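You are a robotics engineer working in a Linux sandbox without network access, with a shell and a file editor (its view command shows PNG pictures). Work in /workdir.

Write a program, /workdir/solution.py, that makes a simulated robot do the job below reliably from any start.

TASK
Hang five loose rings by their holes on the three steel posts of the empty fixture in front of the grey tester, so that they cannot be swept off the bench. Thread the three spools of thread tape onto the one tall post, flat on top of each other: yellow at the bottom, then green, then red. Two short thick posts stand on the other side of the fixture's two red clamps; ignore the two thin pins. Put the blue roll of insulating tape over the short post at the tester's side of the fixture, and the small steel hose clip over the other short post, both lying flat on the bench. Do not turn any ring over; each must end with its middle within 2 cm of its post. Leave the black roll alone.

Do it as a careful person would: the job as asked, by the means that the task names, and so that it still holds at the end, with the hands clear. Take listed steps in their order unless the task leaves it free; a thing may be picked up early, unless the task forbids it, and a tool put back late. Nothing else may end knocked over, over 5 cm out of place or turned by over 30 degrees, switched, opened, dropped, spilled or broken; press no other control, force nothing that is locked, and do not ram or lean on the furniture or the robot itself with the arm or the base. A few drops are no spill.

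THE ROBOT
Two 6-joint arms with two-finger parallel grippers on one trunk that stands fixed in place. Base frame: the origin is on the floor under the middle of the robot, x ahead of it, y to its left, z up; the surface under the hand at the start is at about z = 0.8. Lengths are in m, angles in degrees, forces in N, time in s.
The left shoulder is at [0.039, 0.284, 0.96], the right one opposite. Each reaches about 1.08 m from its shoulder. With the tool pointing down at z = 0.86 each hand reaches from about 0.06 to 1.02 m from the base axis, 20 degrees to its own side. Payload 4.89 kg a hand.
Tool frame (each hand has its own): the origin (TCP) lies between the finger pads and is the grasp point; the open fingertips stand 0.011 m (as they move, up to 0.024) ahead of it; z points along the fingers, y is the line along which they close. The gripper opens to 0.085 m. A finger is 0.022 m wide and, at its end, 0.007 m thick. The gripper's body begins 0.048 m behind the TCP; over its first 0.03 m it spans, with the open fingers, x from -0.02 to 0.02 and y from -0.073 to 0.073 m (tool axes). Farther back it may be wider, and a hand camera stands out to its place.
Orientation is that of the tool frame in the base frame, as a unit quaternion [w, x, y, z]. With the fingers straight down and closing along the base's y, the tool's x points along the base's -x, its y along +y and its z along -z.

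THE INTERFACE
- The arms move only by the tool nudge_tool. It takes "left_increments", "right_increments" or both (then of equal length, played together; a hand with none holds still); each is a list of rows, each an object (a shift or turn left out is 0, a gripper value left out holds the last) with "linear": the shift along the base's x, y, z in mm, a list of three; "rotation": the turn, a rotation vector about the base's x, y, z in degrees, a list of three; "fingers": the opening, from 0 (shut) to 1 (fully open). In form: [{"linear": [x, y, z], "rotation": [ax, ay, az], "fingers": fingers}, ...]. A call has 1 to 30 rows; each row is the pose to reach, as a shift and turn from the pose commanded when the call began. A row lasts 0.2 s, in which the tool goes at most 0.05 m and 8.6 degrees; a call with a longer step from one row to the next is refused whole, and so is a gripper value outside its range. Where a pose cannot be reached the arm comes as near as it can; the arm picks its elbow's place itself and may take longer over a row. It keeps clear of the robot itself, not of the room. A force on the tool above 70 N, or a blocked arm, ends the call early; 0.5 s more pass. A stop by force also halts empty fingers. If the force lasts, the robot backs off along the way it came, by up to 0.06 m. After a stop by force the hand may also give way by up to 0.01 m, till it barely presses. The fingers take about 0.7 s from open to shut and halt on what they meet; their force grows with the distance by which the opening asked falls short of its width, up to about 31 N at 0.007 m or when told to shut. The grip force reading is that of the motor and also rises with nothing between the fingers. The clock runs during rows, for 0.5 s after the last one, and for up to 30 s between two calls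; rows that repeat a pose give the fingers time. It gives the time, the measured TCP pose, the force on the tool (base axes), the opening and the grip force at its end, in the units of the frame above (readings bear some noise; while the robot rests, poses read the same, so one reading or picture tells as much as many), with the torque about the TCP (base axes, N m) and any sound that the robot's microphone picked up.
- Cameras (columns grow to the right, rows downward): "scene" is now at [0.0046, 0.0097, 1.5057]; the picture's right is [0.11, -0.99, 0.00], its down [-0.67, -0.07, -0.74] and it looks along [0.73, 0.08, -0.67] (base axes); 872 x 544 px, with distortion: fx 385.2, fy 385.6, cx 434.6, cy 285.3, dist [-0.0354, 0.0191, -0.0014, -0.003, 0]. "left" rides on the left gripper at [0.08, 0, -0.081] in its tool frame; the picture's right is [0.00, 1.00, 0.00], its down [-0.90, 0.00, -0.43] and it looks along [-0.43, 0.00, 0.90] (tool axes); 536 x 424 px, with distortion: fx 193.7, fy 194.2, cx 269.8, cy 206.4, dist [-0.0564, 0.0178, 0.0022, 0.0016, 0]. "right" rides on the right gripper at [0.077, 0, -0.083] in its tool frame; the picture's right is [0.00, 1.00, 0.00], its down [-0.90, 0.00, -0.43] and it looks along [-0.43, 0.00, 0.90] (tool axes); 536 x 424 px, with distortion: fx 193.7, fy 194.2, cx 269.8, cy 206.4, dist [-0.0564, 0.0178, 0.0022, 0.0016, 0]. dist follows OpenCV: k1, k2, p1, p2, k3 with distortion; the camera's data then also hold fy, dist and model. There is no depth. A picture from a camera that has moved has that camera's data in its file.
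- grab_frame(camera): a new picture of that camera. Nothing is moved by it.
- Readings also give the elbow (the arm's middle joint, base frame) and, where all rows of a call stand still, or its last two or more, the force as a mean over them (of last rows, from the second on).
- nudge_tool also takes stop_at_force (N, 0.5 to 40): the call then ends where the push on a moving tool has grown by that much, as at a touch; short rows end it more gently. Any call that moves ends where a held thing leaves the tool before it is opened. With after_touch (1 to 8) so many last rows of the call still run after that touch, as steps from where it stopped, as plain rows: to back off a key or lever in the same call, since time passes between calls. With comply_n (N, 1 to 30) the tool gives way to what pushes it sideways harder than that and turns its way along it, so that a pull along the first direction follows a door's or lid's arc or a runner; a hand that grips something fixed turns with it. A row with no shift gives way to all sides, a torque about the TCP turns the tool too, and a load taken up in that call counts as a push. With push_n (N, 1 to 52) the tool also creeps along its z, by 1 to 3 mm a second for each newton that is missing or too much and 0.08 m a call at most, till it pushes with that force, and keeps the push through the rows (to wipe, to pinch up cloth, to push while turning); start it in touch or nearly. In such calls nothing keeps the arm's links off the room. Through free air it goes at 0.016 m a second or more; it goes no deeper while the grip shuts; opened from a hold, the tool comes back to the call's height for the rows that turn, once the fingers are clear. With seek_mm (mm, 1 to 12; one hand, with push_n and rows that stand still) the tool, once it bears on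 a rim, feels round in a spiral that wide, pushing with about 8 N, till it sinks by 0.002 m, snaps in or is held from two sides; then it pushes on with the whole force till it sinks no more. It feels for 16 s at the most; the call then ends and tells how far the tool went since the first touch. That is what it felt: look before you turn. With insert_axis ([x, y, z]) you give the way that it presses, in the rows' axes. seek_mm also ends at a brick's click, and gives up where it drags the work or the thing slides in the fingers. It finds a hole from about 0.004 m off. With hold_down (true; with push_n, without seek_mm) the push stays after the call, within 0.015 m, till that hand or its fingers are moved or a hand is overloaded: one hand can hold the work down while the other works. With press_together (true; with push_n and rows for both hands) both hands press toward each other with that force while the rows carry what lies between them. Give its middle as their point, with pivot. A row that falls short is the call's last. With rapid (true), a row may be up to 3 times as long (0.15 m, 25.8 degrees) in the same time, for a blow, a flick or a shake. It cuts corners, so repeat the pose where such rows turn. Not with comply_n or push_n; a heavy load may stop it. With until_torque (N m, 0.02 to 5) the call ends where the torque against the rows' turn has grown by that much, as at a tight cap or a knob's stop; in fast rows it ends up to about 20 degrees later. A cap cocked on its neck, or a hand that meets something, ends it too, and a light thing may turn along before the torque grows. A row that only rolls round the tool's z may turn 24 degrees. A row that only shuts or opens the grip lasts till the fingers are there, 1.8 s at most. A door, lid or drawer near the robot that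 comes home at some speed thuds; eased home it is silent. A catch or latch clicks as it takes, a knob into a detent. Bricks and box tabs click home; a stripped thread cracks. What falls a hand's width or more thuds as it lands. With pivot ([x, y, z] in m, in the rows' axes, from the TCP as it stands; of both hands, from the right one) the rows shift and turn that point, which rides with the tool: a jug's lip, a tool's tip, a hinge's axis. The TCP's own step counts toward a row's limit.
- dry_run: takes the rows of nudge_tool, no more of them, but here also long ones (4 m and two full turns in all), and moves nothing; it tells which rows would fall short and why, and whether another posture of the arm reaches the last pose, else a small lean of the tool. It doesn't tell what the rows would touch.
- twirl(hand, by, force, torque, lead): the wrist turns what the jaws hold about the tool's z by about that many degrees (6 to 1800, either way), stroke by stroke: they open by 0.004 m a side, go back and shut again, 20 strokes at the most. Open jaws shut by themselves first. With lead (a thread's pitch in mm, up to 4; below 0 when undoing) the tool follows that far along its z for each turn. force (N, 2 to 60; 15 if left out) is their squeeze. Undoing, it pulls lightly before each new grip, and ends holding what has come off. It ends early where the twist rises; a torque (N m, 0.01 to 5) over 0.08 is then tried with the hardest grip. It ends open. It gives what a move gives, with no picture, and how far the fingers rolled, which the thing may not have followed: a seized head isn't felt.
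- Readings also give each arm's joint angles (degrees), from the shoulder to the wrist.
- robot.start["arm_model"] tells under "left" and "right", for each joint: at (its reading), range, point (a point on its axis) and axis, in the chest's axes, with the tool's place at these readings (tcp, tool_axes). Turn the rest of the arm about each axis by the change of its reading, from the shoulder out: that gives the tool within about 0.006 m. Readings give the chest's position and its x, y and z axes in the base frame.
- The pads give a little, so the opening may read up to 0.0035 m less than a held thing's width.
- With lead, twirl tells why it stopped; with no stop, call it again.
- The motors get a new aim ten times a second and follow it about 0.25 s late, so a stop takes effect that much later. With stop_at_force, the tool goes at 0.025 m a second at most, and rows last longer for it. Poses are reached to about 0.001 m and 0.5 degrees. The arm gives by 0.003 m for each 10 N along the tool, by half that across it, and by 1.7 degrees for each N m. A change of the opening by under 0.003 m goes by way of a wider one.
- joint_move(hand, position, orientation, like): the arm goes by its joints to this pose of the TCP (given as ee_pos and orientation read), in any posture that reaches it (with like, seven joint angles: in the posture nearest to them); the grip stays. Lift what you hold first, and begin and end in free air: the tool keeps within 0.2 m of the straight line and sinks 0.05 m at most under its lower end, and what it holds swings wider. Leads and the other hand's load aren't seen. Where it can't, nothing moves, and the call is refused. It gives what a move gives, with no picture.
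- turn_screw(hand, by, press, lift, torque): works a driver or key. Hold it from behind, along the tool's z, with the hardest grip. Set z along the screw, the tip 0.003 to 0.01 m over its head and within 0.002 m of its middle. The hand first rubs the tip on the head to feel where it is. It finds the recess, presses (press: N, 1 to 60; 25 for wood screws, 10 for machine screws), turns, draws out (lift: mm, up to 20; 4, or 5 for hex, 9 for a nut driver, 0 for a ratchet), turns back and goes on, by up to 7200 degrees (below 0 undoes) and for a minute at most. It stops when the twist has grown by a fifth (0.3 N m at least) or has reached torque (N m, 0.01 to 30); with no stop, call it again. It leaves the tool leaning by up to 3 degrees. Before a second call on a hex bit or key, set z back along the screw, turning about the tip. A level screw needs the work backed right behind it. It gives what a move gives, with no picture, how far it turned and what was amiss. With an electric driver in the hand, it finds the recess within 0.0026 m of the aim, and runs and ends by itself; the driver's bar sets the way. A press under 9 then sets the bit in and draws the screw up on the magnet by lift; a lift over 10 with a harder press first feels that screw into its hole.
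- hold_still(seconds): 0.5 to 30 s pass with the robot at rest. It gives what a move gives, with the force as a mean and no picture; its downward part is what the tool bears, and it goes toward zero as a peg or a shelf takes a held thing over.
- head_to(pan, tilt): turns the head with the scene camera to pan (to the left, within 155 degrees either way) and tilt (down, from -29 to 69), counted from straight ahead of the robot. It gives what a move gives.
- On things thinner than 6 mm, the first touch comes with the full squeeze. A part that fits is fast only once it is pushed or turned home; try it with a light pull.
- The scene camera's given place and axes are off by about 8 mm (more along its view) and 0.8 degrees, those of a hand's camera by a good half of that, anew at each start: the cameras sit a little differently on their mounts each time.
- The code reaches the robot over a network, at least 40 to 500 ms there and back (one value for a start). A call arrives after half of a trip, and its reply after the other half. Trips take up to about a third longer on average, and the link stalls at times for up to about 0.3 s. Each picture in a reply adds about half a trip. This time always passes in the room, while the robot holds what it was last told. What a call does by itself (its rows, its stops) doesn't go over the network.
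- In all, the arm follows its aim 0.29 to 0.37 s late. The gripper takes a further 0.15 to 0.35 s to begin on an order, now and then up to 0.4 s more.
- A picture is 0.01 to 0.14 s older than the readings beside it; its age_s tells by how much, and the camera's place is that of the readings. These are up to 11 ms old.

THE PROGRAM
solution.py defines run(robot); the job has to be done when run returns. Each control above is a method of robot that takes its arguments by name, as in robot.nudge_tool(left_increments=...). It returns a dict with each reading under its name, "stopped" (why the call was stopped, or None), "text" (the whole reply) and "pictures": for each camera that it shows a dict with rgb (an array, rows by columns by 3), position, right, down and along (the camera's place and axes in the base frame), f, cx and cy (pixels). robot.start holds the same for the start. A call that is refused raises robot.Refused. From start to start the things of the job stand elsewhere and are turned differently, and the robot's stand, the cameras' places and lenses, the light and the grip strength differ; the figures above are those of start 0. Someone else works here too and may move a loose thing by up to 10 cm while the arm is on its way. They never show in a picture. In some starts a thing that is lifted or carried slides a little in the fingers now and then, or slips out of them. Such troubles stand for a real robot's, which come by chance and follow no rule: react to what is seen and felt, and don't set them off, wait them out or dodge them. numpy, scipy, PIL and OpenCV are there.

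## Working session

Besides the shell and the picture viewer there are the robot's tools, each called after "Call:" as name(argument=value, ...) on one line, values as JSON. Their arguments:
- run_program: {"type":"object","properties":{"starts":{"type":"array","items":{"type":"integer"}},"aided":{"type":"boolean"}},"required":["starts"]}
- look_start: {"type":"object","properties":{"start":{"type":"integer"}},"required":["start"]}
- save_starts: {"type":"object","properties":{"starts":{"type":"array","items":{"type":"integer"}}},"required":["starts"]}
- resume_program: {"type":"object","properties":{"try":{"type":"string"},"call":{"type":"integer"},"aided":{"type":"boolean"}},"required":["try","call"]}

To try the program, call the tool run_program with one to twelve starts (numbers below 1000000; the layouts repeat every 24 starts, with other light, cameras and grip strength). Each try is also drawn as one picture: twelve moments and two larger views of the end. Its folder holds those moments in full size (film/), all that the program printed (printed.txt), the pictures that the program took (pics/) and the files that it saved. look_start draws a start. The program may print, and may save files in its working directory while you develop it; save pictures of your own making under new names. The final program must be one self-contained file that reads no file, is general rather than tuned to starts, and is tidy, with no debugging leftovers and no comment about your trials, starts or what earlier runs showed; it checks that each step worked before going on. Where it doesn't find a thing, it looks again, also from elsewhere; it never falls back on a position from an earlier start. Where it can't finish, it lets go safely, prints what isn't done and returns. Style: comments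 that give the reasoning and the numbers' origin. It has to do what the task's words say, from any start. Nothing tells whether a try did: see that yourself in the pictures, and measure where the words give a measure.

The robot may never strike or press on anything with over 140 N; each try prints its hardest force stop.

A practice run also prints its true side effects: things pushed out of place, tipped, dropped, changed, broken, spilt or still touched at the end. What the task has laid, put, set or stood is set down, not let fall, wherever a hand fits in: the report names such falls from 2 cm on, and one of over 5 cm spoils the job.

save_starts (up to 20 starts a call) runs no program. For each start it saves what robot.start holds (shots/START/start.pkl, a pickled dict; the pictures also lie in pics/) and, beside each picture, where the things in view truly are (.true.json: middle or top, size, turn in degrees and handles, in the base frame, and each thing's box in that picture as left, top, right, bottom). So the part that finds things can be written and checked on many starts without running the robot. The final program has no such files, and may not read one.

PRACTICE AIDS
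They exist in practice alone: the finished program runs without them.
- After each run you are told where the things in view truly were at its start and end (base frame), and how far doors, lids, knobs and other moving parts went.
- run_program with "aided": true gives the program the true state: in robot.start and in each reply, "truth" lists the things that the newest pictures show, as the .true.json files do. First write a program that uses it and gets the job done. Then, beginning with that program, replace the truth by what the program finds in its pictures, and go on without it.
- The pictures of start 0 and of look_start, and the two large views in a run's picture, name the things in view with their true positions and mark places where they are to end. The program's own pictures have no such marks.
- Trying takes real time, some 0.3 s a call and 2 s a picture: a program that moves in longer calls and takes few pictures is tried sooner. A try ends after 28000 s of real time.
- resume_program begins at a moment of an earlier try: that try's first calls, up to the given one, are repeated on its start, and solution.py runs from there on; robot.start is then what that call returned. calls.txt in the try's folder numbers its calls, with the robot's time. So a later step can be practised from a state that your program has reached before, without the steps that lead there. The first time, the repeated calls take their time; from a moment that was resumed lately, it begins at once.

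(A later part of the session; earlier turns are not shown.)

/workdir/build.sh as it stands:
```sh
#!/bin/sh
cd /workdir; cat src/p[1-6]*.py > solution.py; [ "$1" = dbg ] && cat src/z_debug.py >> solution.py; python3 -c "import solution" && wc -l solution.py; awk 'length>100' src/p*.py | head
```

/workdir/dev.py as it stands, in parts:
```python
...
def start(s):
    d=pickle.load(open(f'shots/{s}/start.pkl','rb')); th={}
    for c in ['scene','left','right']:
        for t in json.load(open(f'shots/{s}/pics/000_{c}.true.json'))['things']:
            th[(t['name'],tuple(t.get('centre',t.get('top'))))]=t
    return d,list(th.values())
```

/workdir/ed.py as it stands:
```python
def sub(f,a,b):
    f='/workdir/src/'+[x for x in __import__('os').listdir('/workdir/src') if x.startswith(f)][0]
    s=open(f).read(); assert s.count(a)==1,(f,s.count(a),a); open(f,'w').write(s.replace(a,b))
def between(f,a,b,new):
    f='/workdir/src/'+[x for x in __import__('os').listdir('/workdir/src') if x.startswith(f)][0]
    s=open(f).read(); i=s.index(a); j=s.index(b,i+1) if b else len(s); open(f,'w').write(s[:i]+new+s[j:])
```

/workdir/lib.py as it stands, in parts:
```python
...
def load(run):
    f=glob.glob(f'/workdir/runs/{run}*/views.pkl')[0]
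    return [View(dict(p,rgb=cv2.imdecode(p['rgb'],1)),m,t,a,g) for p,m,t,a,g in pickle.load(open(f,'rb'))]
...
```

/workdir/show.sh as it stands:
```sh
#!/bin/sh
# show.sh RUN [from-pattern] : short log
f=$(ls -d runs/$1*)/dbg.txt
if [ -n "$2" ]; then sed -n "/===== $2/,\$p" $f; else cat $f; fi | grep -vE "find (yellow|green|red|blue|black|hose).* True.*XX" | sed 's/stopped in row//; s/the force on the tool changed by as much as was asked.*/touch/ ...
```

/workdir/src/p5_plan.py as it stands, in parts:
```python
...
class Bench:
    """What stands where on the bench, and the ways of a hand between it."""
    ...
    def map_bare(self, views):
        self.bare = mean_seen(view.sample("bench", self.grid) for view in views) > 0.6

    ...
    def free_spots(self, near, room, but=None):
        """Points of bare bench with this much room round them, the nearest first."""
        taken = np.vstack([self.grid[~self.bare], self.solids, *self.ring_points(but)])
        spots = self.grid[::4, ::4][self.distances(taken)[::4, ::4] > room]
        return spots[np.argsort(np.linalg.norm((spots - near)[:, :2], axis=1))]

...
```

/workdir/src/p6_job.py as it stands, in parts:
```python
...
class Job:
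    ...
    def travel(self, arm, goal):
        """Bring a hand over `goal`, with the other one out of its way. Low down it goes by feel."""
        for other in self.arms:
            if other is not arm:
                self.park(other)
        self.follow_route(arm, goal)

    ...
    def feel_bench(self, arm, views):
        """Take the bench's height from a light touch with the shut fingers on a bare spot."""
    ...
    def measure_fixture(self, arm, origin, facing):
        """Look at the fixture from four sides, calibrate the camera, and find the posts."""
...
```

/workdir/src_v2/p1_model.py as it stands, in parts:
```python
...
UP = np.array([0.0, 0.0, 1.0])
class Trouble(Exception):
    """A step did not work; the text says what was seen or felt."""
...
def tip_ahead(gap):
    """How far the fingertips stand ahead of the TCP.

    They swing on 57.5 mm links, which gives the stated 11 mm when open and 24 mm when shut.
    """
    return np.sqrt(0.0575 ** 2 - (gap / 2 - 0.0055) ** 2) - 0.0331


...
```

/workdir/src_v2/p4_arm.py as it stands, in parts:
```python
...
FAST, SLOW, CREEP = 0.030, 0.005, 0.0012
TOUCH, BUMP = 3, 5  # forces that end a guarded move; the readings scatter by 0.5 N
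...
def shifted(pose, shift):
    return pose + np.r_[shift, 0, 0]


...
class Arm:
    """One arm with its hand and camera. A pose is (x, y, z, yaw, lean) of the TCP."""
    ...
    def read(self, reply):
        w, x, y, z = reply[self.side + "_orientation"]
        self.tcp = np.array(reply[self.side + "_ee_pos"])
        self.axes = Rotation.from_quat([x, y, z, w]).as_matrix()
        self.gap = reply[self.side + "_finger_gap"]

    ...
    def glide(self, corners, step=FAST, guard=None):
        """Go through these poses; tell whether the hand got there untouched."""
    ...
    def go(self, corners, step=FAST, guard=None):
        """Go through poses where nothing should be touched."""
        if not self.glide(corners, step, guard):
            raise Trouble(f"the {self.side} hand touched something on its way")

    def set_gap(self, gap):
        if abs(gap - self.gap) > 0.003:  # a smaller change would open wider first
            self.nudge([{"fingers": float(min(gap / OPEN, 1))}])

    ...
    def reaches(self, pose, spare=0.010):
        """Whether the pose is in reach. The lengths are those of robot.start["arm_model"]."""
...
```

```bash
cd /workdir && ./show.sh 014_start114 | sed -n '1,/===== yellow/p' | grep -vE "find (yellow|green|red|blue|black|hose)" | cut -c1-220; for r in runs/014_*; do echo $r $(grep -c "calibrate" $r/dbg.txt) $(grep -c "calibrate False" $r/dbg.txt) $(grep -c "post None" $r/dbg.txt); done
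```

```text
   8    6 look 0 left [ 0.47  0.27  1.04  0.   -0.  ]
  12   10 look 1 left [ 0.49  0.05  1.04  0.   -0.  ]
  17   13 look 2 left [ 0.78  0.05  1.04  0.   -0.  ]
  20   17 look 3 left [  0.75    0.27    1.04  -29.931   0.006]
  28   25 look 4 right [ 0.47  -0.27   1.042  0.    -0.   ]
  32   28 look 5 right [ 0.49 -0.05  1.04  0.   -0.  ]
  36   32 look 6 right [ 0.78 -0.05  1.04  0.   -0.  ]
  41   35 look 7 right [ 0.75  -0.27   1.04  29.981 -0.012]
  57   51   stop right [ 0.6006 -0.0599  0.8429] [0.7, -0.2, -0.1] 0.0  16 (right hand): touch
  60   53 bench 0.8187636479149832
  61   53 fixture [(array([0.806 , 0.004 , 0.8188]), np.float64(0.0)), (array([0.882 , 0.328 , 0.8188]), np.float64(37.5))]
  69   59 look 8 right [  0.776  -0.036   0.969 -39.997   0.008]
  73   64 look 9 right [ 0.776 -0.036  0.969 20.028 14.975]
  79   68 look 10 right [ 0.776 -0.036  0.969 80.009 14.932]
  85   72 look 11 right [  0.776  -0.036   0.969 139.973  -0.024]
 136   72 calibrate True [2.295  4.8541 7.7688] [-0.4764  0.3792 -0.5909]
 137   72   post None None
 138   72   post [ 0.8433 -0.0508  0.8408] [-5.75 -1.75  0.  ]
 139   72   post [ 0.7665 -0.0513  0.8408] [ 4.5  -2.25  0.  ]
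 152   96 look 12 right [  0.751   0.108   0.969 -39.976   0.051]
 157  100 look 13 right [ 0.782  0.164  0.969 20.022 14.99 ]
 161  104 look 14 right [ 0.782  0.164  0.969 80.017 14.987]
 165  109 look 15 right [  0.751   0.109   0.969 139.973   0.022]
 240  109 calibrate False [  1.8726   4.8524 -18.0898] [-1.383   0.4135 -0.1844]
 257  135 look 16 left [  0.47    0.27    1.061 -70.01   -0.038]
 262  138 look 17 left [  0.49    0.05    1.058 -70.01   -0.038]
 267  142 look 18 left [  0.78    0.05    1.059 -70.01   -0.038]
 271  145 look 19 left [  0.75    0.27    1.059 -99.963   0.047]
 284  160 look 20 right [ 0.47  -0.27   1.062 70.01  -0.043]
 288  163 look 21 right [ 0.49  -0.05   1.059 70.01   0.019]
 292  167 look 22 right [ 0.78  -0.05   1.059 70.01   0.013]
 296  170 look 23 right [ 0.75  -0.27   1.059 99.981  0.015]
 316  195   stop right [ 0.48   -0.1196  0.8238] [1.0, 0.1, 1.0] 0.0  20 (right hand): touch
 319  197 bench 0.7996636479149832
 325  197 fixture [(array([0.818 , 0.004 , 0.7997]), np.float64(0.0))]
 332  204 look 24 right [  0.788  -0.036   0.951 -39.997   0.029]
 337  209 look 25 right [ 0.788 -0.036  0.95  19.973 14.988]
 341  213 look 26 right [ 0.788 -0.036  0.95  79.987 14.969]
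 346  217 look 27 right [  0.788  -0.036   0.95  139.952  -0.022]
 369  217 calibrate True [ 3.1221  0.5888 -4.6907] [-0.5595  0.1871 -0.2327]
 369  217   post [0.7893 0.098  0.8547] [-8.75 -3.    0.  ]
 370  217   post [ 0.853  -0.0528  0.8217] [-8.   -3.75  0.  ]
 370  217   post [ 0.7652 -0.0528  0.8217] [-8.75 -3.75  0.  ]
 388  246 look 28 left [ 0.788  0.044  0.952 40.048  0.08 ]
 393  250 look 29 left [  0.788   0.044   0.95  -19.924  15.074]
 396  254 look 30 left [  0.788   0.044   0.95  -79.984  15.004]
 400  259 look 31 left [   0.788    0.044    0.95  -140.003    0.006]
 413  259 calibrate True [-1.023  -3.9276  0.0333] [-0.1312 -0.1748  0.1031]
 413  259   post [0.7895 0.098  0.8547] [-8.5 -3.   0. ]
 414  259   post [ 0.8535 -0.0525  0.8217] [-7.5 -3.5  0. ]
 414  259   post [ 0.7658 -0.0525  0.8217] [-8.25 -3.5   0.  ]
 446  259 ===== yellow spool
runs/014_start100 2 0 0
runs/014_start103 2 0 0
runs/014_start106 2 0 0
runs/014_start109 2 0 0
runs/014_start111 2 0 0
runs/014_start113 2 0 0
runs/014_start114 4 1 1
runs/014_start116 2 0 0
runs/014_start118 2 0 0
runs/014_start119 2 0 0
runs/014_start120 2 0 0
runs/014_start122 2 0 0
```

```bash
cd /workdir && cat ed.py && rm -rf src_v3 && cp -r src src_v3 && python3 - <<'E'
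from ed import *
between('p6', '    def feel_bench(self, arm, views):', '    def measure_fixture(', '''    def feel_bench(self, arm, views):
        """Take the bench's height from light touches with the shut fingers on bare spots.

        Two touches must agree, for a ring may have been moved onto a spot since it was seen.
        """
        self.bench.map_bare(views)
        tried, heights = [], []
        for spot in self.bench.free_spots((0.55, 0.1 * arm.sign, 0), 0.06):
            over = np.r_[spot + (tip_ahead(0) + 0.03) * UP, 0, 0]
            apart = all(np.linalg.norm(spot - other) > 0.07 for other in tried)  # a roll is 62 mm
            if len(tried) == 5 or not apart or not arm.reaches(shifted(over, 0.1 * UP)):
                continue
            tried.append(spot)
            arm.set_gap(0)
            self.travel(arm, over)
            touched = not arm.glide([shifted(over, -0.06 * UP)], CREEP, TOUCH)
            z = arm.tcp[2] - tip_ahead(0)
            arm.go([shifted(over, 0.1 * UP)])
            if touched and any(abs(z - other) < 0.002 for other in heights):
                self.bench = Bench(z, self.rings)
                return
            if touched:
                heights.append(z)
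        raise Trouble("the bench was not felt where it should be")

''')
E
sed -n '/def feel_bench/,/def map_bench/p' src/p6_job.py; grep -h " bench " runs/01[24]*/dbg.txt | awk '{printf "%.4f ", $4}'; echo; grep -h -B1 " bench " runs/014*/dbg.txt | grep stop | cut -c1-70
```

```text
def sub(f,a,b):
    f='/workdir/src/'+[x for x in __import__('os').listdir('/workdir/src') if x.startswith(f)][0]
    s=open(f).read(); assert s.count(a)==1,(f,s.count(a),a); open(f,'w').write(s.replace(a,b))
def between(f,a,b,new):
    f='/workdir/src/'+[x for x in __import__('os').listdir('/workdir/src') if x.startswith(f)][0]
    s=open(f).read(); i=s.index(a); j=s.index(b,i+1) if b else len(s); open(f,'w').write(s[:i]+new+s[j:])
    def feel_bench(self, arm, views):
        """Take the bench's height from light touches with the shut fingers on bare spots.

        Two touches must agree, for a ring may have been moved onto a spot since it was seen.
        """
        self.bench.map_bare(views)
        tried, heights = [], []
        for spot in self.bench.free_spots((0.55, 0.1 * arm.sign, 0), 0.06):
            over = np.r_[spot + (tip_ahead(0) + 0.03) * UP, 0, 0]
            apart = all(np.linalg.norm(spot - other) > 0.07 for other in tried)  # a roll is 62 mm
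            if len(tried) == 5 or not apart or not arm.reaches(shifted(over, 0.1 * UP)):
                continue
            tried.append(spot)
            arm.set_gap(0)
            self.travel(arm, over)
            touched = not arm.glide([shifted(over, -0.06 * UP)], CREEP, TOUCH)
            z = arm.tcp[2] - tip_ahead(0)
            arm.go([shifted(over, 0.1 * UP)])
            if touched and any(abs(z - other) < 0.002 for other in heights):
                self.bench = Bench(z, self.rings)
                return
            if touched:
                heights.append(z)
        raise Trouble("the bench was not felt where it should be")

    def measure_fixture(self, arm, origin, facing):
        """Look at the fixture from four sides, calibrate the camera, and find the posts."""
        x, y, _ = origin + (-0.03, 0.04 * arm.sign, 0)
        close = [self.view_from(arm, x, y, 0.15, arm.sign * yaw, lean)
                 for yaw, lean in ROUND_FIXTURE]
        arm.views += close
        if not calibrate(arm.views[-8:], origin):
            return False
        arm.posts = {name: find_post(close, origin + turn(facing) @ top, 0.018)
                     for name, top in POSTS.items()}
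        return all(top is not None for top in arm.posts.values()) and fixture_pose(arm.posts)

    def map_bench(self):
0.7998 0.7997 0.7997 0.7998 0.7998 0.7998 0.7999 0.7996 0.7998 0.7998 0.7998 0.7999 0.8001 0.7997 0.7998 0.7999 0.7998 0.7999 0.8188 0.7997 0.7998 0.7998 0.7999 0.7998 0.7999 
  64   52   stop right [ 0.5403 -0.0996  0.8242] [-0.6, 0.3, 0.1] 0.0 
  64   58   stop right [ 0.5804 -0.1397  0.8238] [-0.4, -0.2, 0.7] 0.0
  55   56   stop right [ 0.62   -0.0802  0.8239] [-0.3, 0.9, 0.3] 0.0 
  56   59   stop right [ 0.5396 -0.0999  0.824 ] [-0.8, -0.6, 0.4] 0.0
  69   62   stop right [ 0.5613 -0.1801  0.8239] [-0.8, -0.1, 0.9] 0.0
  52   53   stop right [ 0.5207 -0.1001  0.824 ] [0.0, 0.4, 0.8] 0.000
  57   51   stop right [ 0.6006 -0.0599  0.8429] [0.7, -0.2, -0.1] 0.0
 316  195   stop right [ 0.48   -0.1196  0.8238] [1.0, 0.1, 1.0] 0.0 s
  50   54   stop right [ 0.5403 -0.1002  0.8239] [0.0, -0.5, -0.1] 0.0
  56   54   stop right [ 0.5603 -0.1003  0.8239] [0.1, 0.0, -0.7] 0.0 
  68   62   stop right [ 0.5596 -0.1005  0.824 ] [-1.0, -0.2, 0.8] 0.0
  55   54   stop right [ 0.6203 -0.1001  0.8239] [-0.2, 0.2, -0.1] 0.0
  63   60   stop right [ 0.5392 -0.0198  0.824 ] [0.0, 0.5, -0.1] 0.00
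```

```bash
cd /workdir && python3 - <<'E'
from ed import *
between('p6', '    def feel_bench(self, arm, views):', '    def measure_fixture(', '''    def feel_bench(self, arm, views):
        """Take the bench's height from light touches with the shut fingers on bare spots.

        A ring may have been moved onto a spot since it was seen, so two touches must agree that
        are farther apart than a ring is wide.
        """
        self.bench.map_bare(views)
        tips = []
        for spot in self.bench.free_spots((0.55, 0.1 * arm.sign, 0), 0.06):
            high, low, sunk = (np.r_[spot + (tip_ahead(0) + height) * UP, 0, 0]
                               for height in (0.13, 0.03, -0.03))
            apart = all(np.hypot(*(spot - tip)[:2]) > 0.07 for tip in tips)
            if len(tips) == 5 or not (apart and arm.reaches(high) and arm.reaches(sunk)):
                continue
            arm.set_gap(0)
            self.travel(arm, high)
            touched = not (arm.glide([low], SLOW, TOUCH) and arm.glide([sunk], CREEP, TOUCH))
            tip = arm.tcp - tip_ahead(0) * UP
            arm.go([high])
            if touched and any(abs(tip[2] - other[2]) < 0.002 for other in tips):
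                self.bench = Bench(tip[2], self.rings)
                return
            tips.append(tip)
        raise Trouble("the bench was not felt where it should be")

''')
E
./build.sh dbg; python3 - <<'E'
import numpy as np, pickle, solution as S
class R: pass
r=R(); r.start=pickle.load(open('/workdir/shots/0/start.pkl','rb'))
a=S.Arm(r,'right')
for x in (0.35,0.45,0.55,0.65):
    print(x,[ (a.reaches(np.r_[x,y,0.954,0,0]), a.reaches(np.r_[x,y,0.794,0,0])) for y in (-0.3,-0.2,-0.1,0,0.1)])
E
```

```text
1449 solution.py
0.35 [(np.True_, np.True_), (np.True_, np.True_), (np.True_, np.True_), (np.True_, np.True_), (np.True_, np.True_)]
0.45 [(np.True_, np.True_), (np.True_, np.True_), (np.True_, np.True_), (np.True_, np.True_), (np.True_, np.True_)]
0.55 [(np.True_, np.True_), (np.True_, np.True_), (np.True_, np.True_), (np.True_, np.True_), (np.True_, np.True_)]
0.65 [(np.True_, np.True_), (np.True_, np.True_), (np.True_, np.True_), (np.True_, np.True_), (np.True_, np.True_)]
```

```bash
cd /workdir && python3 - <<'E'
from ed import *
sub('p6', '''        x, y, _ = origin + (-0.03, 0.04 * arm.sign, 0)
''', '''        x, y, _ = origin + (-0.03, 0.04 * arm.sign, 0)
        arm.mount[:] = 0  # a calibration that failed may have left it far off
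''')
E
./build.sh dbg
cat > chk.py <<'E'
import sys,re,glob
for d in sorted(glob.glob('runs/%s_*'%sys.argv[1])):
    L=open(d+'/dbg.txt').read().splitlines()
    print(d[5:], 'bench',[l.split()[-1][:6] for l in L if ' bench ' in l], 'touches',sum('stop' in l for l in L[:[i for i,l in enumerate(L) if ' bench ' in l][0]]),
      'cal',[l.split()[3] for l in L if 'calibrate' in l], 'insp fail',sum('INSPECT' in l and 'False' in l for l in L),'seeks',sum(' seek ' in l for l in L),'draw',sum('DRAW' in l for l in L), 'plans', sum(' plan ' in l for l in L), 'indirect', sum(' plan ' in l and l.endswith('False') for l in L))
    for l in L:
        if 'TROUBLE' in l or 'Traceback' in l: print('     ',l[:140])
E
python3 chk.py 014
```

```text
1450 solution.py
014_start100 bench ['0.8000'] touches 1 cal ['True', 'True'] insp fail 0 seeks 1 draw 0 plans 11 indirect 0
014_start103 bench ['0.7996'] touches 1 cal ['True', 'True'] insp fail 0 seeks 0 draw 0 plans 19 indirect 0
       440  290 TROUBLE the green spool left the fingers 
       535  381 TROUBLE the red spool is no longer between the fingers F0.00
       643  514 TROUBLE the blue roll left the fingers 
014_start106 bench ['0.7997'] touches 1 cal ['True', 'True'] insp fail 0 seeks 1 draw 0 plans 16 indirect 0
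       325  180 TROUBLE the yellow spool left the fingers 
       673  542 TROUBLE the hose clip left the fingers 
014_start109 bench ['0.7998'] touches 1 cal ['True', 'True'] insp fail 0 seeks 0 draw 0 plans 10 indirect 0
014_start111 bench ['0.7997'] touches 1 cal ['True', 'True'] insp fail 0 seeks 1 draw 0 plans 10 indirect 0
014_start113 bench ['0.7998'] touches 1 cal ['True', 'True'] insp fail 0 seeks 0 draw 0 plans 13 indirect 0
       567  406 TROUBLE the blue roll is no longer between the fingers F0.00
014_start114 bench ['0.8187', '0.7996'] touches 1 cal ['True', 'False', 'True', 'True'] insp fail 0 seeks 1 draw 0 plans 10 indirect 0
014_start116 bench ['0.7997'] touches 1 cal ['True', 'True'] insp fail 0 seeks 1 draw 0 plans 10 indirect 0
014_start118 bench ['0.7997'] touches 1 cal ['True', 'True'] insp fail 0 seeks 1 draw 0 plans 13 indirect 0
       419  258 TROUBLE the green spool is no longer between the fingers F0.00
014_start119 bench ['0.7998'] touches 1 cal ['True', 'True'] insp fail 0 seeks 0 draw 0 plans 10 indirect 0
014_start120 bench ['0.7997'] touches 1 cal ['True', 'True'] insp fail 0 seeks 1 draw 0 plans 10 indirect 0
       603  418 TROUBLE the blue roll left the fingers 
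014_start122 bench ['0.7998'] touches 1 cal ['True', 'True'] insp fail 0 seeks 1 draw 0 plans 19 indirect 0
       361  198 TROUBLE the yellow spool left the fingers 
       471  311 TROUBLE the green spool left the fingers 
       573  422 TROUBLE the red spool left the fingers 
```

Call:
run_program(starts=[121,123,125,126,128,129,131,132,134,136,139,141])

```text
start 121: the program ran to its end; ended at 616 s after 181 calls; force stops 0; side effects: none; picture: runs/015_start121/film.png
truly, at the start (base frame, m): hose clip middle [0.666, -0.147, 0.804], turned -56.0 degrees; blue bench top top [0.96, 0.07, 0.8], turned -90.0 degrees; insulating tape middle [0.552, -0.273, 0.809], turned 166.0 degrees; thread tape spool middle [0.554, 0.025, 0.807], turned -44.0 degrees; thread tape spool middle [0.498, -0.106, 0.807], turned 93.0 degrees; thread tape spool middle [0.681, -0.025, 0.807], turned 94.0 degrees; insulating tape middle [0.62, 0.15, 0.809], turned -90.0 degrees; pressure switch pump middle [0.764, -0.341, 0.847], turned -90.0 degrees; loose switch pump outlet elbow middle [0.703, -0.414, 0.851], turned to 0.0 degrees (shut 0.0, open -90.0); loose bypass pump outlet elbow middle [0.703, 0.321, 0.851], turned to 0.0 degrees (shut 0.0, open -90.0); long brass hose barb middle [0.696, -0.443, 0.851], turned 90.0 degrees; test front clamp lever middle [0.745, 0.05, 0.851], turned to 42.0 degrees (shut 0.0, open 42.0); red pump lead middle [0.839, -0.253, 0.806]; black pump lead middle [0.842, -0.247, 0.806]; test front clamp arm middle [0.787, 0.05, 0.845], turned to 80.0 degrees (shut 0.0, open 80.0); bypass pump middle [0.765, 0.405, 0.847], turned -90.0 degrees
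truly, at the end (base frame, m): hose clip middle [0.817, -0.006, 0.804], turned -101.0 degrees; blue bench top top [0.96, 0.07, 0.8], turned -90.0 degrees; insulating tape middle [0.904, -0.003, 0.809], turned -174.0 degrees; thread tape spool middle [0.84, 0.147, 0.807], turned -43.0 degrees; thread tape spool middle [0.839, 0.148, 0.822], turned 92.0 degrees; thread tape spool middle [0.84, 0.148, 0.837], turned 95.0 degrees; red pump lead middle [0.527, 0.671, 0.806]; black pump lead middle [0.533, 0.675, 0.806]; bay five front clamp lever middle [0.46, 0.811, 0.857], turned to -0.0 degrees (shut 0.0, open 42.0); bay five front clamp arm middle [0.488, 0.811, 0.824], turned to 0.0 degrees (shut 0.0, open 80.0); long brass hose barb middle [0.696, -0.443, 0.851], turned 90.0 degrees; bay five pump connector middle [0.64, 0.649, 0.807], turned -13.0 degrees; loose switch pump outlet elbow middle [0.703, -0.414, 0.851], turned to 0.0 degrees (shut 0.0, open -90.0)
truly, parts that move: loose switch pump outlet elbow turns from 0 (shut) to -90 (open) degrees: 0 at the start, 0 to 0 on the way, 0 at the end; loose bypass pump outlet elbow turns from 0 (shut) to -90 (open) degrees: 0 at the start, 0 to 0 on the way, 0 at the end; test front clamp lever turns from 0 (shut) to 42 (open) degrees: 42 at the start, 42 to 42 on the way, 42 at the end; test front clamp arm turns from 0 (shut) to 80 (open) degrees: 80 at the start, 80 to 80 on the way, 80 at the end; loose bypass pump inlet elbow turns from 0 (shut) to -90 (open) degrees: 0 at the start, 0 to 0 on the way, 0 at the end; test rear clamp arm turns from 0 (shut) to 80 (open) degrees: 80 at the start, 80 to 80 on the way, 80 at the end; test rear clamp lever turns from 0 (shut) to 42 (open) degrees: 42 at the start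, 42 to 42 on the way, 42 at the end; pump run switch turns from -18 (shut) to 18 (open) degrees: -18 at the start, -18 to -18 on the way, -18 at the end
All five rings hang on their posts.

start 123: the program ran to its end; ended at 714 s after 203 calls; force stops 0; side effects: none; picture: runs/015_start123/film.png
truly, at the start (base frame, m): hose clip middle [0.68, -0.053, 0.804], turned -110.0 degrees; blue bench top top [0.91, 0.07, 0.8], turned -90.0 degrees; insulating tape middle [0.526, -0.116, 0.809], turned -92.0 degrees; thread tape spool middle [0.434, 0.195, 0.807], turned -110.0 degrees; thread tape spool middle [0.543, 0.074, 0.807], turned -6.0 degrees; thread tape spool middle [0.63, 0.106, 0.807], turned -57.0 degrees; insulating tape middle [0.57, 0.314, 0.809], turned -90.0 degrees; loose bypass pump outlet elbow middle [0.653, 0.321, 0.851], turned to 0.0 degrees (shut 0.0, open -90.0); pressure switch pump middle [0.714, -0.341, 0.847], turned -90.0 degrees; test front clamp lever middle [0.695, 0.05, 0.851], turned to 42.0 degrees (shut 0.0, open 42.0); loose switch pump outlet elbow middle [0.653, -0.414, 0.851], turned to 0.0 degrees (shut 0.0, open -90.0); test front clamp arm middle [0.737, 0.05, 0.845], turned to 80.0 degrees (shut 0.0, open 80.0); long brass hose barb middle [0.646, -0.443, 0.851], turned 90.0 degrees; red pump lead middle [0.789, -0.253, 0.806]; black pump lead middle [0.792, -0.247, 0.806]; loose bypass pump inlet elbow middle [0.777, 0.321, 0.851], turned to 0.0 degrees (shut 0.0, open -90.0)
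truly, at the end (base frame, m): hose clip middle [0.766, -0.006, 0.804], turned -110.0 degrees; blue bench top top [0.91, 0.07, 0.8], turned -90.0 degrees; insulating tape middle [0.853, -0.004, 0.809], turned -62.0 degrees; thread tape spool middle [0.79, 0.147, 0.807], turned -117.0 degrees; thread tape spool middle [0.789, 0.147, 0.822], turned -8.0 degrees; thread tape spool middle [0.79, 0.148, 0.837], turned -57.0 degrees; red pump lead middle [0.477, 0.671, 0.806]; black pump lead middle [0.483, 0.675, 0.806]; bay five front clamp lever middle [0.41, 0.811, 0.857], turned to -0.0 degrees (shut 0.0, open 42.0); long brass hose barb middle [0.646, -0.443, 0.851], turned 90.0 degrees; bay five pump connector middle [0.59, 0.649, 0.807], turned -13.0 degrees; loose switch pump outlet elbow middle [0.653, -0.414, 0.851], turned to 0.0 degrees (shut 0.0, open -90.0); bay five front clamp arm middle [0.438, 0.811, 0.824], turned to 0.0 degrees (shut 0.0, open 80.0); insulating tape middle [0.57, 0.314, 0.809], turned -90.0 degrees; pressure switch pump middle [0.492, 0.842, 0.847], turned 90.0 degrees; loose bypass pump outlet elbow middle [0.653, 0.321, 0.851], turned to 0.0 degrees (shut 0.0, open -90.0)
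truly, parts that move: loose bypass pump outlet elbow turns from 0 (shut) to -90 (open) degrees: 0 at the start, 0 to 0 on the way, 0 at the end; test front clamp lever turns from 0 (shut) to 42 (open) degrees: 42 at the start, 42 to 42 on the way, 42 at the end; loose switch pump outlet elbow turns from 0 (shut) to -90 (open) degrees: 0 at the start, 0 to 0 on the way, 0 at the end; test front clamp arm turns from 0 (shut) to 80 (open) degrees: 80 at the start, 80 to 80 on the way, 80 at the end; loose bypass pump inlet elbow turns from 0 (shut) to -90 (open) degrees: 0 at the start, 0 to 0 on the way, 0 at the end; test rear clamp arm turns from 0 (shut) to 80 (open) degrees: 80 at the start, 80 to 80 on the way, 80 at the end; test rear clamp lever turns from 0 (shut) to 42 (open) degrees: 42 at the start, 42 to 42 on the way, 42 at the end; pump run switch turns from -18 (shut) to 18 (open) degrees: -18 at the start, -18 to -18 on the way, -18 at the end
Trouble: the yellow spool left the fingers.
Trouble: the fingers touched something short of the green spool.
All five rings hang on their posts.

start 125: the program ran to its end; ended at 570 s after 184 calls; force stops 0; side effects: none; picture: runs/015_start125/film.png
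truly, at the start (base frame, m): hose clip middle [0.716, -0.05, 0.804], turned -25.0 degrees; blue bench top top [0.96, 0.07, 0.8], turned -90.0 degrees; insulating tape middle [0.641, -0.018, 0.809], turned -76.0 degrees; thread tape spool middle [0.575, 0.198, 0.807], turned -37.0 degrees; thread tape spool middle [0.528, 0.08, 0.807], turned -12.0 degrees; thread tape spool middle [0.7, 0.127, 0.807], turned -173.0 degrees; insulating tape middle [0.62, 0.351, 0.809], turned -90.0 degrees; loose bypass pump outlet elbow middle [0.703, 0.321, 0.851], turned to 0.0 degrees (shut 0.0, open -90.0); pressure switch pump middle [0.764, -0.341, 0.847], turned -90.0 degrees; loose switch pump outlet elbow middle [0.703, -0.414, 0.851], turned to 0.0 degrees (shut 0.0, open -90.0); long brass hose barb middle [0.696, -0.443, 0.851], turned 90.0 degrees; bypass pump middle [0.765, 0.405, 0.847], turned -90.0 degrees; test front clamp lever middle [0.745, 0.05, 0.851], turned to 42.0 degrees (shut 0.0, open 42.0); red pump lead middle [0.839, -0.253, 0.806]; black pump lead middle [0.842, -0.247, 0.806]; test front clamp arm middle [0.787, 0.05, 0.845], turned to 80.0 degrees (shut 0.0, open 80.0)
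truly, at the end (base frame, m): hose clip middle [0.818, -0.005, 0.804], turned -90.0 degrees; blue bench top top [0.96, 0.07, 0.8], turned -90.0 degrees; insulating tape middle [0.903, -0.004, 0.809], turned -55.0 degrees; thread tape spool middle [0.839, 0.148, 0.807], turned -36.0 degrees; thread tape spool middle [0.839, 0.147, 0.822], turned -11.0 degrees; thread tape spool middle [0.84, 0.147, 0.837], turned -173.0 degrees; red pump lead middle [0.527, 0.671, 0.806]; black pump lead middle [0.533, 0.675, 0.806]; bay five front clamp lever middle [0.46, 0.811, 0.857], turned to -0.0 degrees (shut 0.0, open 42.0); long brass hose barb middle [0.696, -0.443, 0.851], turned 90.0 degrees; bay five front clamp arm middle [0.488, 0.811, 0.824], turned to 0.0 degrees (shut 0.0, open 80.0); insulating tape middle [0.62, 0.351, 0.809], turned -90.0 degrees; bay five pump connector middle [0.64, 0.649, 0.807], turned -13.0 degrees; loose switch pump outlet elbow middle [0.703, -0.414, 0.851], turned to 0.0 degrees (shut 0.0, open -90.0)
truly, parts that move: loose bypass pump outlet elbow turns from 0 (shut) to -90 (open) degrees: 0 at the start, 0 to 0 on the way, 0 at the end; loose switch pump outlet elbow turns from 0 (shut) to -90 (open) degrees: 0 at the start, 0 to 0 on the way, 0 at the end; test front clamp lever turns from 0 (shut) to 42 (open) degrees: 42 at the start, 42 to 42 on the way, 42 at the end; test front clamp arm turns from 0 (shut) to 80 (open) degrees: 80 at the start, 80 to 80 on the way, 80 at the end; loose bypass pump inlet elbow turns from 0 (shut) to -90 (open) degrees: 0 at the start, 0 to 0 on the way, 0 at the end; test rear clamp arm turns from 0 (shut) to 80 (open) degrees: 80 at the start, 80 to 80 on the way, 80 at the end; test rear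 clamp lever turns from 0 (shut) to 42 (open) degrees: 42 at the start, 42 to 42 on the way, 42 at the end; pump run switch turns from -18 (shut) to 18 (open) degrees: -18 at the start, -18 to -18 on the way, -18 at the end
All five rings hang on their posts.

start 126: the program ran to its end; ended at 679 s after 189 calls; force stops 0; side effects: none; picture: runs/015_start126/film.png
truly, at the start (base frame, m): hose clip middle [0.471, -0.122, 0.804], turned -90.0 degrees; blue bench top top [0.86, 0.02, 0.8], turned -90.0 degrees; insulating tape middle [0.439, -0.198, 0.809], turned -167.0 degrees; thread tape spool middle [0.35, 0.06, 0.807], turned -47.0 degrees; thread tape spool middle [0.37, -0.073, 0.807], turned -28.0 degrees; thread tape spool middle [0.46, 0.0, 0.807], turned -90.0 degrees; loose bypass pump outlet elbow middle [0.603, 0.271, 0.851], turned to 0.0 degrees (shut 0.0, open -90.0); loose switch pump outlet elbow middle [0.603, -0.464, 0.851], turned to 0.0 degrees (shut 0.0, open -90.0); pressure switch pump middle [0.664, -0.391, 0.847], turned -90.0 degrees; long brass hose barb middle [0.596, -0.493, 0.851], turned 90.0 degrees; loose switch pump inlet elbow middle [0.727, -0.464, 0.851], turned to 0.0 degrees (shut 0.0, open -90.0); test front clamp lever middle [0.645, 0.0, 0.851], turned to 42.0 degrees (shut 0.0, open 42.0); loose bypass pump inlet elbow middle [0.727, 0.271, 0.851], turned to 0.0 degrees (shut 0.0, open -90.0); long brass hose barb middle [0.734, -0.493, 0.851], turned 90.0 degrees; test front clamp arm middle [0.687, 0.0, 0.845], turned to 80.0 degrees (shut 0.0, open 80.0); bypass pump middle [0.665, 0.355, 0.847], turned -90.0 degrees
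truly, at the end (base frame, m): hose clip middle [0.717, -0.055, 0.804], turned -100.0 degrees; blue bench top top [0.86, 0.02, 0.8], turned -90.0 degrees; insulating tape middle [0.803, -0.053, 0.809], turned -136.0 degrees; thread tape spool middle [0.739, 0.097, 0.807], turned -47.0 degrees; thread tape spool middle [0.739, 0.098, 0.822], turned -31.0 degrees; thread tape spool middle [0.739, 0.098, 0.837], turned -88.0 degrees; red pump lead middle [0.427, 0.621, 0.806]; black pump lead middle [0.433, 0.625, 0.806]; bay five front clamp lever middle [0.36, 0.761, 0.857], turned to -0.0 degrees (shut 0.0, open 42.0); long brass hose barb middle [0.596, -0.493, 0.851], turned 90.0 degrees; loose switch pump outlet elbow middle [0.603, -0.464, 0.851], turned to 0.0 degrees (shut 0.0, open -90.0); bay five pump connector middle [0.54, 0.599, 0.807], turned -13.0 degrees; bay five front clamp arm middle [0.388, 0.761, 0.824], turned to 0.0 degrees (shut 0.0, open 80.0); pressure switch pump middle [0.442, 0.792, 0.847], turned 90.0 degrees; bay five rear clamp lever middle [0.524, 0.761, 0.857], turned to -0.0 degrees (shut 0.0, open 42.0); bay five rear clamp arm middle [0.497, 0.761, 0.824], turned to 0.0 degrees (shut 0.0, open 80.0)
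truly, parts that move: loose bypass pump outlet elbow turns from 0 (shut) to -90 (open) degrees: 0 at the start, 0 to 0 on the way, 0 at the end; loose switch pump outlet elbow turns from 0 (shut) to -90 (open) degrees: 0 at the start, 0 to 0 on the way, 0 at the end; loose switch pump inlet elbow turns from 0 (shut) to -90 (open) degrees: 0 at the start, 0 to 0 on the way, 0 at the end; test front clamp lever turns from 0 (shut) to 42 (open) degrees: 42 at the start, 42 to 42 on the way, 42 at the end; loose bypass pump inlet elbow turns from 0 (shut) to -90 (open) degrees: 0 at the start, 0 to 0 on the way, 0 at the end; test front clamp arm turns from 0 (shut) to 80 (open) degrees: 80 at the start, 80 to 80 on the way, 80 at the end; test rear clamp arm turns from 0 (shut) to 80 (open) degrees: 80 at the start, 80 to 80 on the way, 80 at the end; test rear clamp lever turns from 0 (shut) to 42 (open) degrees: 42 at the start, 42 to 42 on the way, 42 at the end
All five rings hang on their posts.

start 128: the program ran to its end; ended at 658 s after 201 calls; force stops 0; side effects: none; picture: runs/015_start128/film.png
truly, at the start (base frame, m): hose clip middle [0.619, 0.007, 0.804], turned -5.0 degrees; blue bench top top [0.86, 0.07, 0.8], turned -90.0 degrees; insulating tape middle [0.506, -0.077, 0.809], turned -152.0 degrees; thread tape spool middle [0.514, 0.225, 0.807], turned 93.0 degrees; thread tape spool middle [0.428, 0.109, 0.807], turned 148.0 degrees; thread tape spool middle [0.607, 0.175, 0.807], turned -140.0 degrees; bypass pump middle [0.665, 0.405, 0.847], turned -90.0 degrees; loose bypass pump outlet elbow middle [0.603, 0.321, 0.851], turned to 0.0 degrees (shut 0.0, open -90.0); loose bypass pump inlet elbow middle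 [0.727, 0.321, 0.851], turned to 0.0 degrees (shut 0.0, open -90.0); pressure switch pump middle [0.664, -0.341, 0.847], turned -90.0 degrees; black pump lead middle [0.742, -0.247, 0.806]; red pump lead middle [0.739, -0.253, 0.806]; red pump lead middle [0.739, 0.482, 0.806]; black pump lead middle [0.742, 0.488, 0.806]; test front clamp lever middle [0.645, 0.05, 0.851], turned to 42.0 degrees (shut 0.0, open 42.0); loose bypass pump connector middle [0.773, 0.358, 0.807], turned -86.0 degrees
truly, at the end (base frame, m): hose clip middle [0.719, -0.002, 0.804], turned -11.0 degrees; blue bench top top [0.86, 0.07, 0.8], turned -90.0 degrees; insulating tape middle [0.804, -0.003, 0.809], turned -123.0 degrees; thread tape spool middle [0.74, 0.147, 0.807], turned 103.0 degrees; thread tape spool middle [0.739, 0.147, 0.822], turned 144.0 degrees; thread tape spool middle [0.74, 0.147, 0.837], turned -139.0 degrees; red pump lead middle [0.427, 0.671, 0.806]; black pump lead middle [0.433, 0.675, 0.806]; long brass hose barb middle [0.596, -0.443, 0.851], turned 90.0 degrees; loose switch pump outlet elbow middle [0.603, -0.414, 0.851], turned to 0.0 degrees (shut 0.0, open -90.0); bay five pump connector middle [0.54, 0.649, 0.807], turned -13.0 degrees; insulating tape middle [0.52, 0.307, 0.809], turned -90.0 degrees; loose bypass pump outlet elbow middle [0.603, 0.321, 0.851], turned to 0.0 degrees (shut 0.0, open -90.0); pressure switch pump middle [0.442, 0.842, 0.847], turned 90.0 degrees; bay five rear clamp lever middle [0.524, 0.811, 0.857], turned to -0.0 degrees (shut 0.0, open 42.0); bypass pump middle [0.665, 0.405, 0.847], turned -90.0 degrees
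truly, parts that move: loose bypass pump outlet elbow turns from 0 (shut) to -90 (open) degrees: 0 at the start, 0 to 0 on the way, 0 at the end; loose bypass pump inlet elbow turns from 0 (shut) to -90 (open) degrees: 0 at the start, 0 to 0 on the way, 0 at the end; test front clamp lever turns from 0 (shut) to 42 (open) degrees: 42 at the start, 42 to 42 on the way, 42 at the end; test front clamp arm turns from 0 (shut) to 80 (open) degrees: 80 at the start, 80 to 80 on the way, 80 at the end; loose switch pump outlet elbow turns from 0 (shut) to -90 (open) degrees: 0 at the start, 0 to 0 on the way, 0 at the end; test rear clamp arm turns from 0 (shut) to 80 (open) degrees: 80 at the start, 80 to 80 on the way, 80 at the end; test rear clamp lever turns from 0 (shut) to 42 (open) degrees: 42 at the start, 42 to 42 on the way, 42 at the end; pump run switch turns from -18 (shut) to 18 (open) degrees: -18 at the start, -18 to -18 on the way, -18 at the end
Trouble: the yellow spool left the fingers.
All five rings hang on their posts.

start 129: the program ran to its end; ended at 576 s after 183 calls; force stops 0; side effects: none; picture: runs/015_start129/film.png
truly, at the start (base frame, m): hose clip middle [0.62, -0.081, 0.804], turned 37.0 degrees; blue bench top top [0.91, 0.07, 0.8], turned -90.0 degrees; insulating tape middle [0.589, -0.268, 0.809], turned -31.0 degrees; thread tape spool middle [0.427, 0.003, 0.807], turned -4.0 degrees; thread tape spool middle [0.508, -0.071, 0.807], turned -127.0 degrees; thread tape spool middle [0.64, -0.018, 0.807], turned -90.0 degrees; loose switch pump outlet elbow middle [0.653, -0.414, 0.851], turned to 0.0 degrees (shut 0.0, open -90.0); long brass hose barb middle [0.646, -0.443, 0.851], turned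 90.0 degrees; pressure switch pump middle [0.714, -0.341, 0.847], turned -90.0 degrees; loose bypass pump outlet elbow middle [0.653, 0.321, 0.851], turned to 0.0 degrees (shut 0.0, open -90.0); insulating tape middle [0.57, 0.142, 0.809], turned -90.0 degrees; loose switch pump inlet elbow middle [0.777, -0.414, 0.851], turned to 0.0 degrees (shut 0.0, open -90.0); long brass hose barb middle [0.784, -0.443, 0.851], turned 90.0 degrees; test front clamp lever middle [0.695, 0.05, 0.851], turned to 42.0 degrees (shut 0.0, open 42.0); red pump lead middle [0.789, -0.253, 0.806]; black pump lead middle [0.792, -0.247, 0.806]
truly, at the end (base frame, m): hose clip middle [0.767, -0.006, 0.804], turned -100.0 degrees; blue bench top top [0.91, 0.07, 0.8], turned -90.0 degrees; insulating tape middle [0.854, -0.002, 0.809], turned -1.0 degrees; thread tape spool middle [0.789, 0.149, 0.807], turned -4.0 degrees; thread tape spool middle [0.791, 0.148, 0.822], turned -128.0 degrees; thread tape spool middle [0.79, 0.148, 0.837], turned -90.0 degrees; red pump lead middle [0.477, 0.671, 0.806]; black pump lead middle [0.483, 0.675, 0.806]; long brass hose barb middle [0.646, -0.443, 0.851], turned 90.0 degrees; bay five pump connector middle [0.59, 0.649, 0.807], turned -13.0 degrees; loose switch pump outlet elbow middle [0.653, -0.414, 0.851], turned to 0.0 degrees (shut 0.0, open -90.0); bay five front clamp arm middle [0.438, 0.811, 0.824], turned to 0.0 degrees (shut 0.0, open 80.0); pressure switch pump middle [0.492, 0.842, 0.847], turned 90.0 degrees; loose bypass pump outlet elbow middle [0.653, 0.321, 0.851], turned to 0.0 degrees (shut 0.0, open -90.0); bay five rear clamp lever middle [0.574, 0.811, 0.857], turned to -0.0 degrees (shut 0.0, open 42.0)
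truly, parts that move: loose switch pump outlet elbow turns from 0 (shut) to -90 (open) degrees: 0 at the start, 0 to 0 on the way, 0 at the end; loose bypass pump outlet elbow turns from 0 (shut) to -90 (open) degrees: 0 at the start, 0 to 0 on the way, 0 at the end; loose switch pump inlet elbow turns from 0 (shut) to -90 (open) degrees: 0 at the start, 0 to 0 on the way, 0 at the end; test front clamp lever turns from 0 (shut) to 42 (open) degrees: 42 at the start, 42 to 42 on the way, 42 at the end; loose bypass pump inlet elbow turns from 0 (shut) to -90 (open) degrees: 0 at the start, 0 to 0 on the way, 0 at the end; test front clamp arm turns from 0 (shut) to 80 (open) degrees: 80 at the start, 80 to 80 on the way, 80 at the end; test rear clamp arm turns from 0 (shut) to 80 (open) degrees: 80 at the start, 80 to 80 on the way, 80 at the end; test rear clamp lever turns from 0 (shut) to 42 (open) degrees: 42 at the start, 42 to 42 on the way, 42 at the end
All five rings hang on their posts.

start 131: the program ran to its end; ended at 630 s after 187 calls; force stops 0; side effects: none; picture: runs/015_start131/film.png
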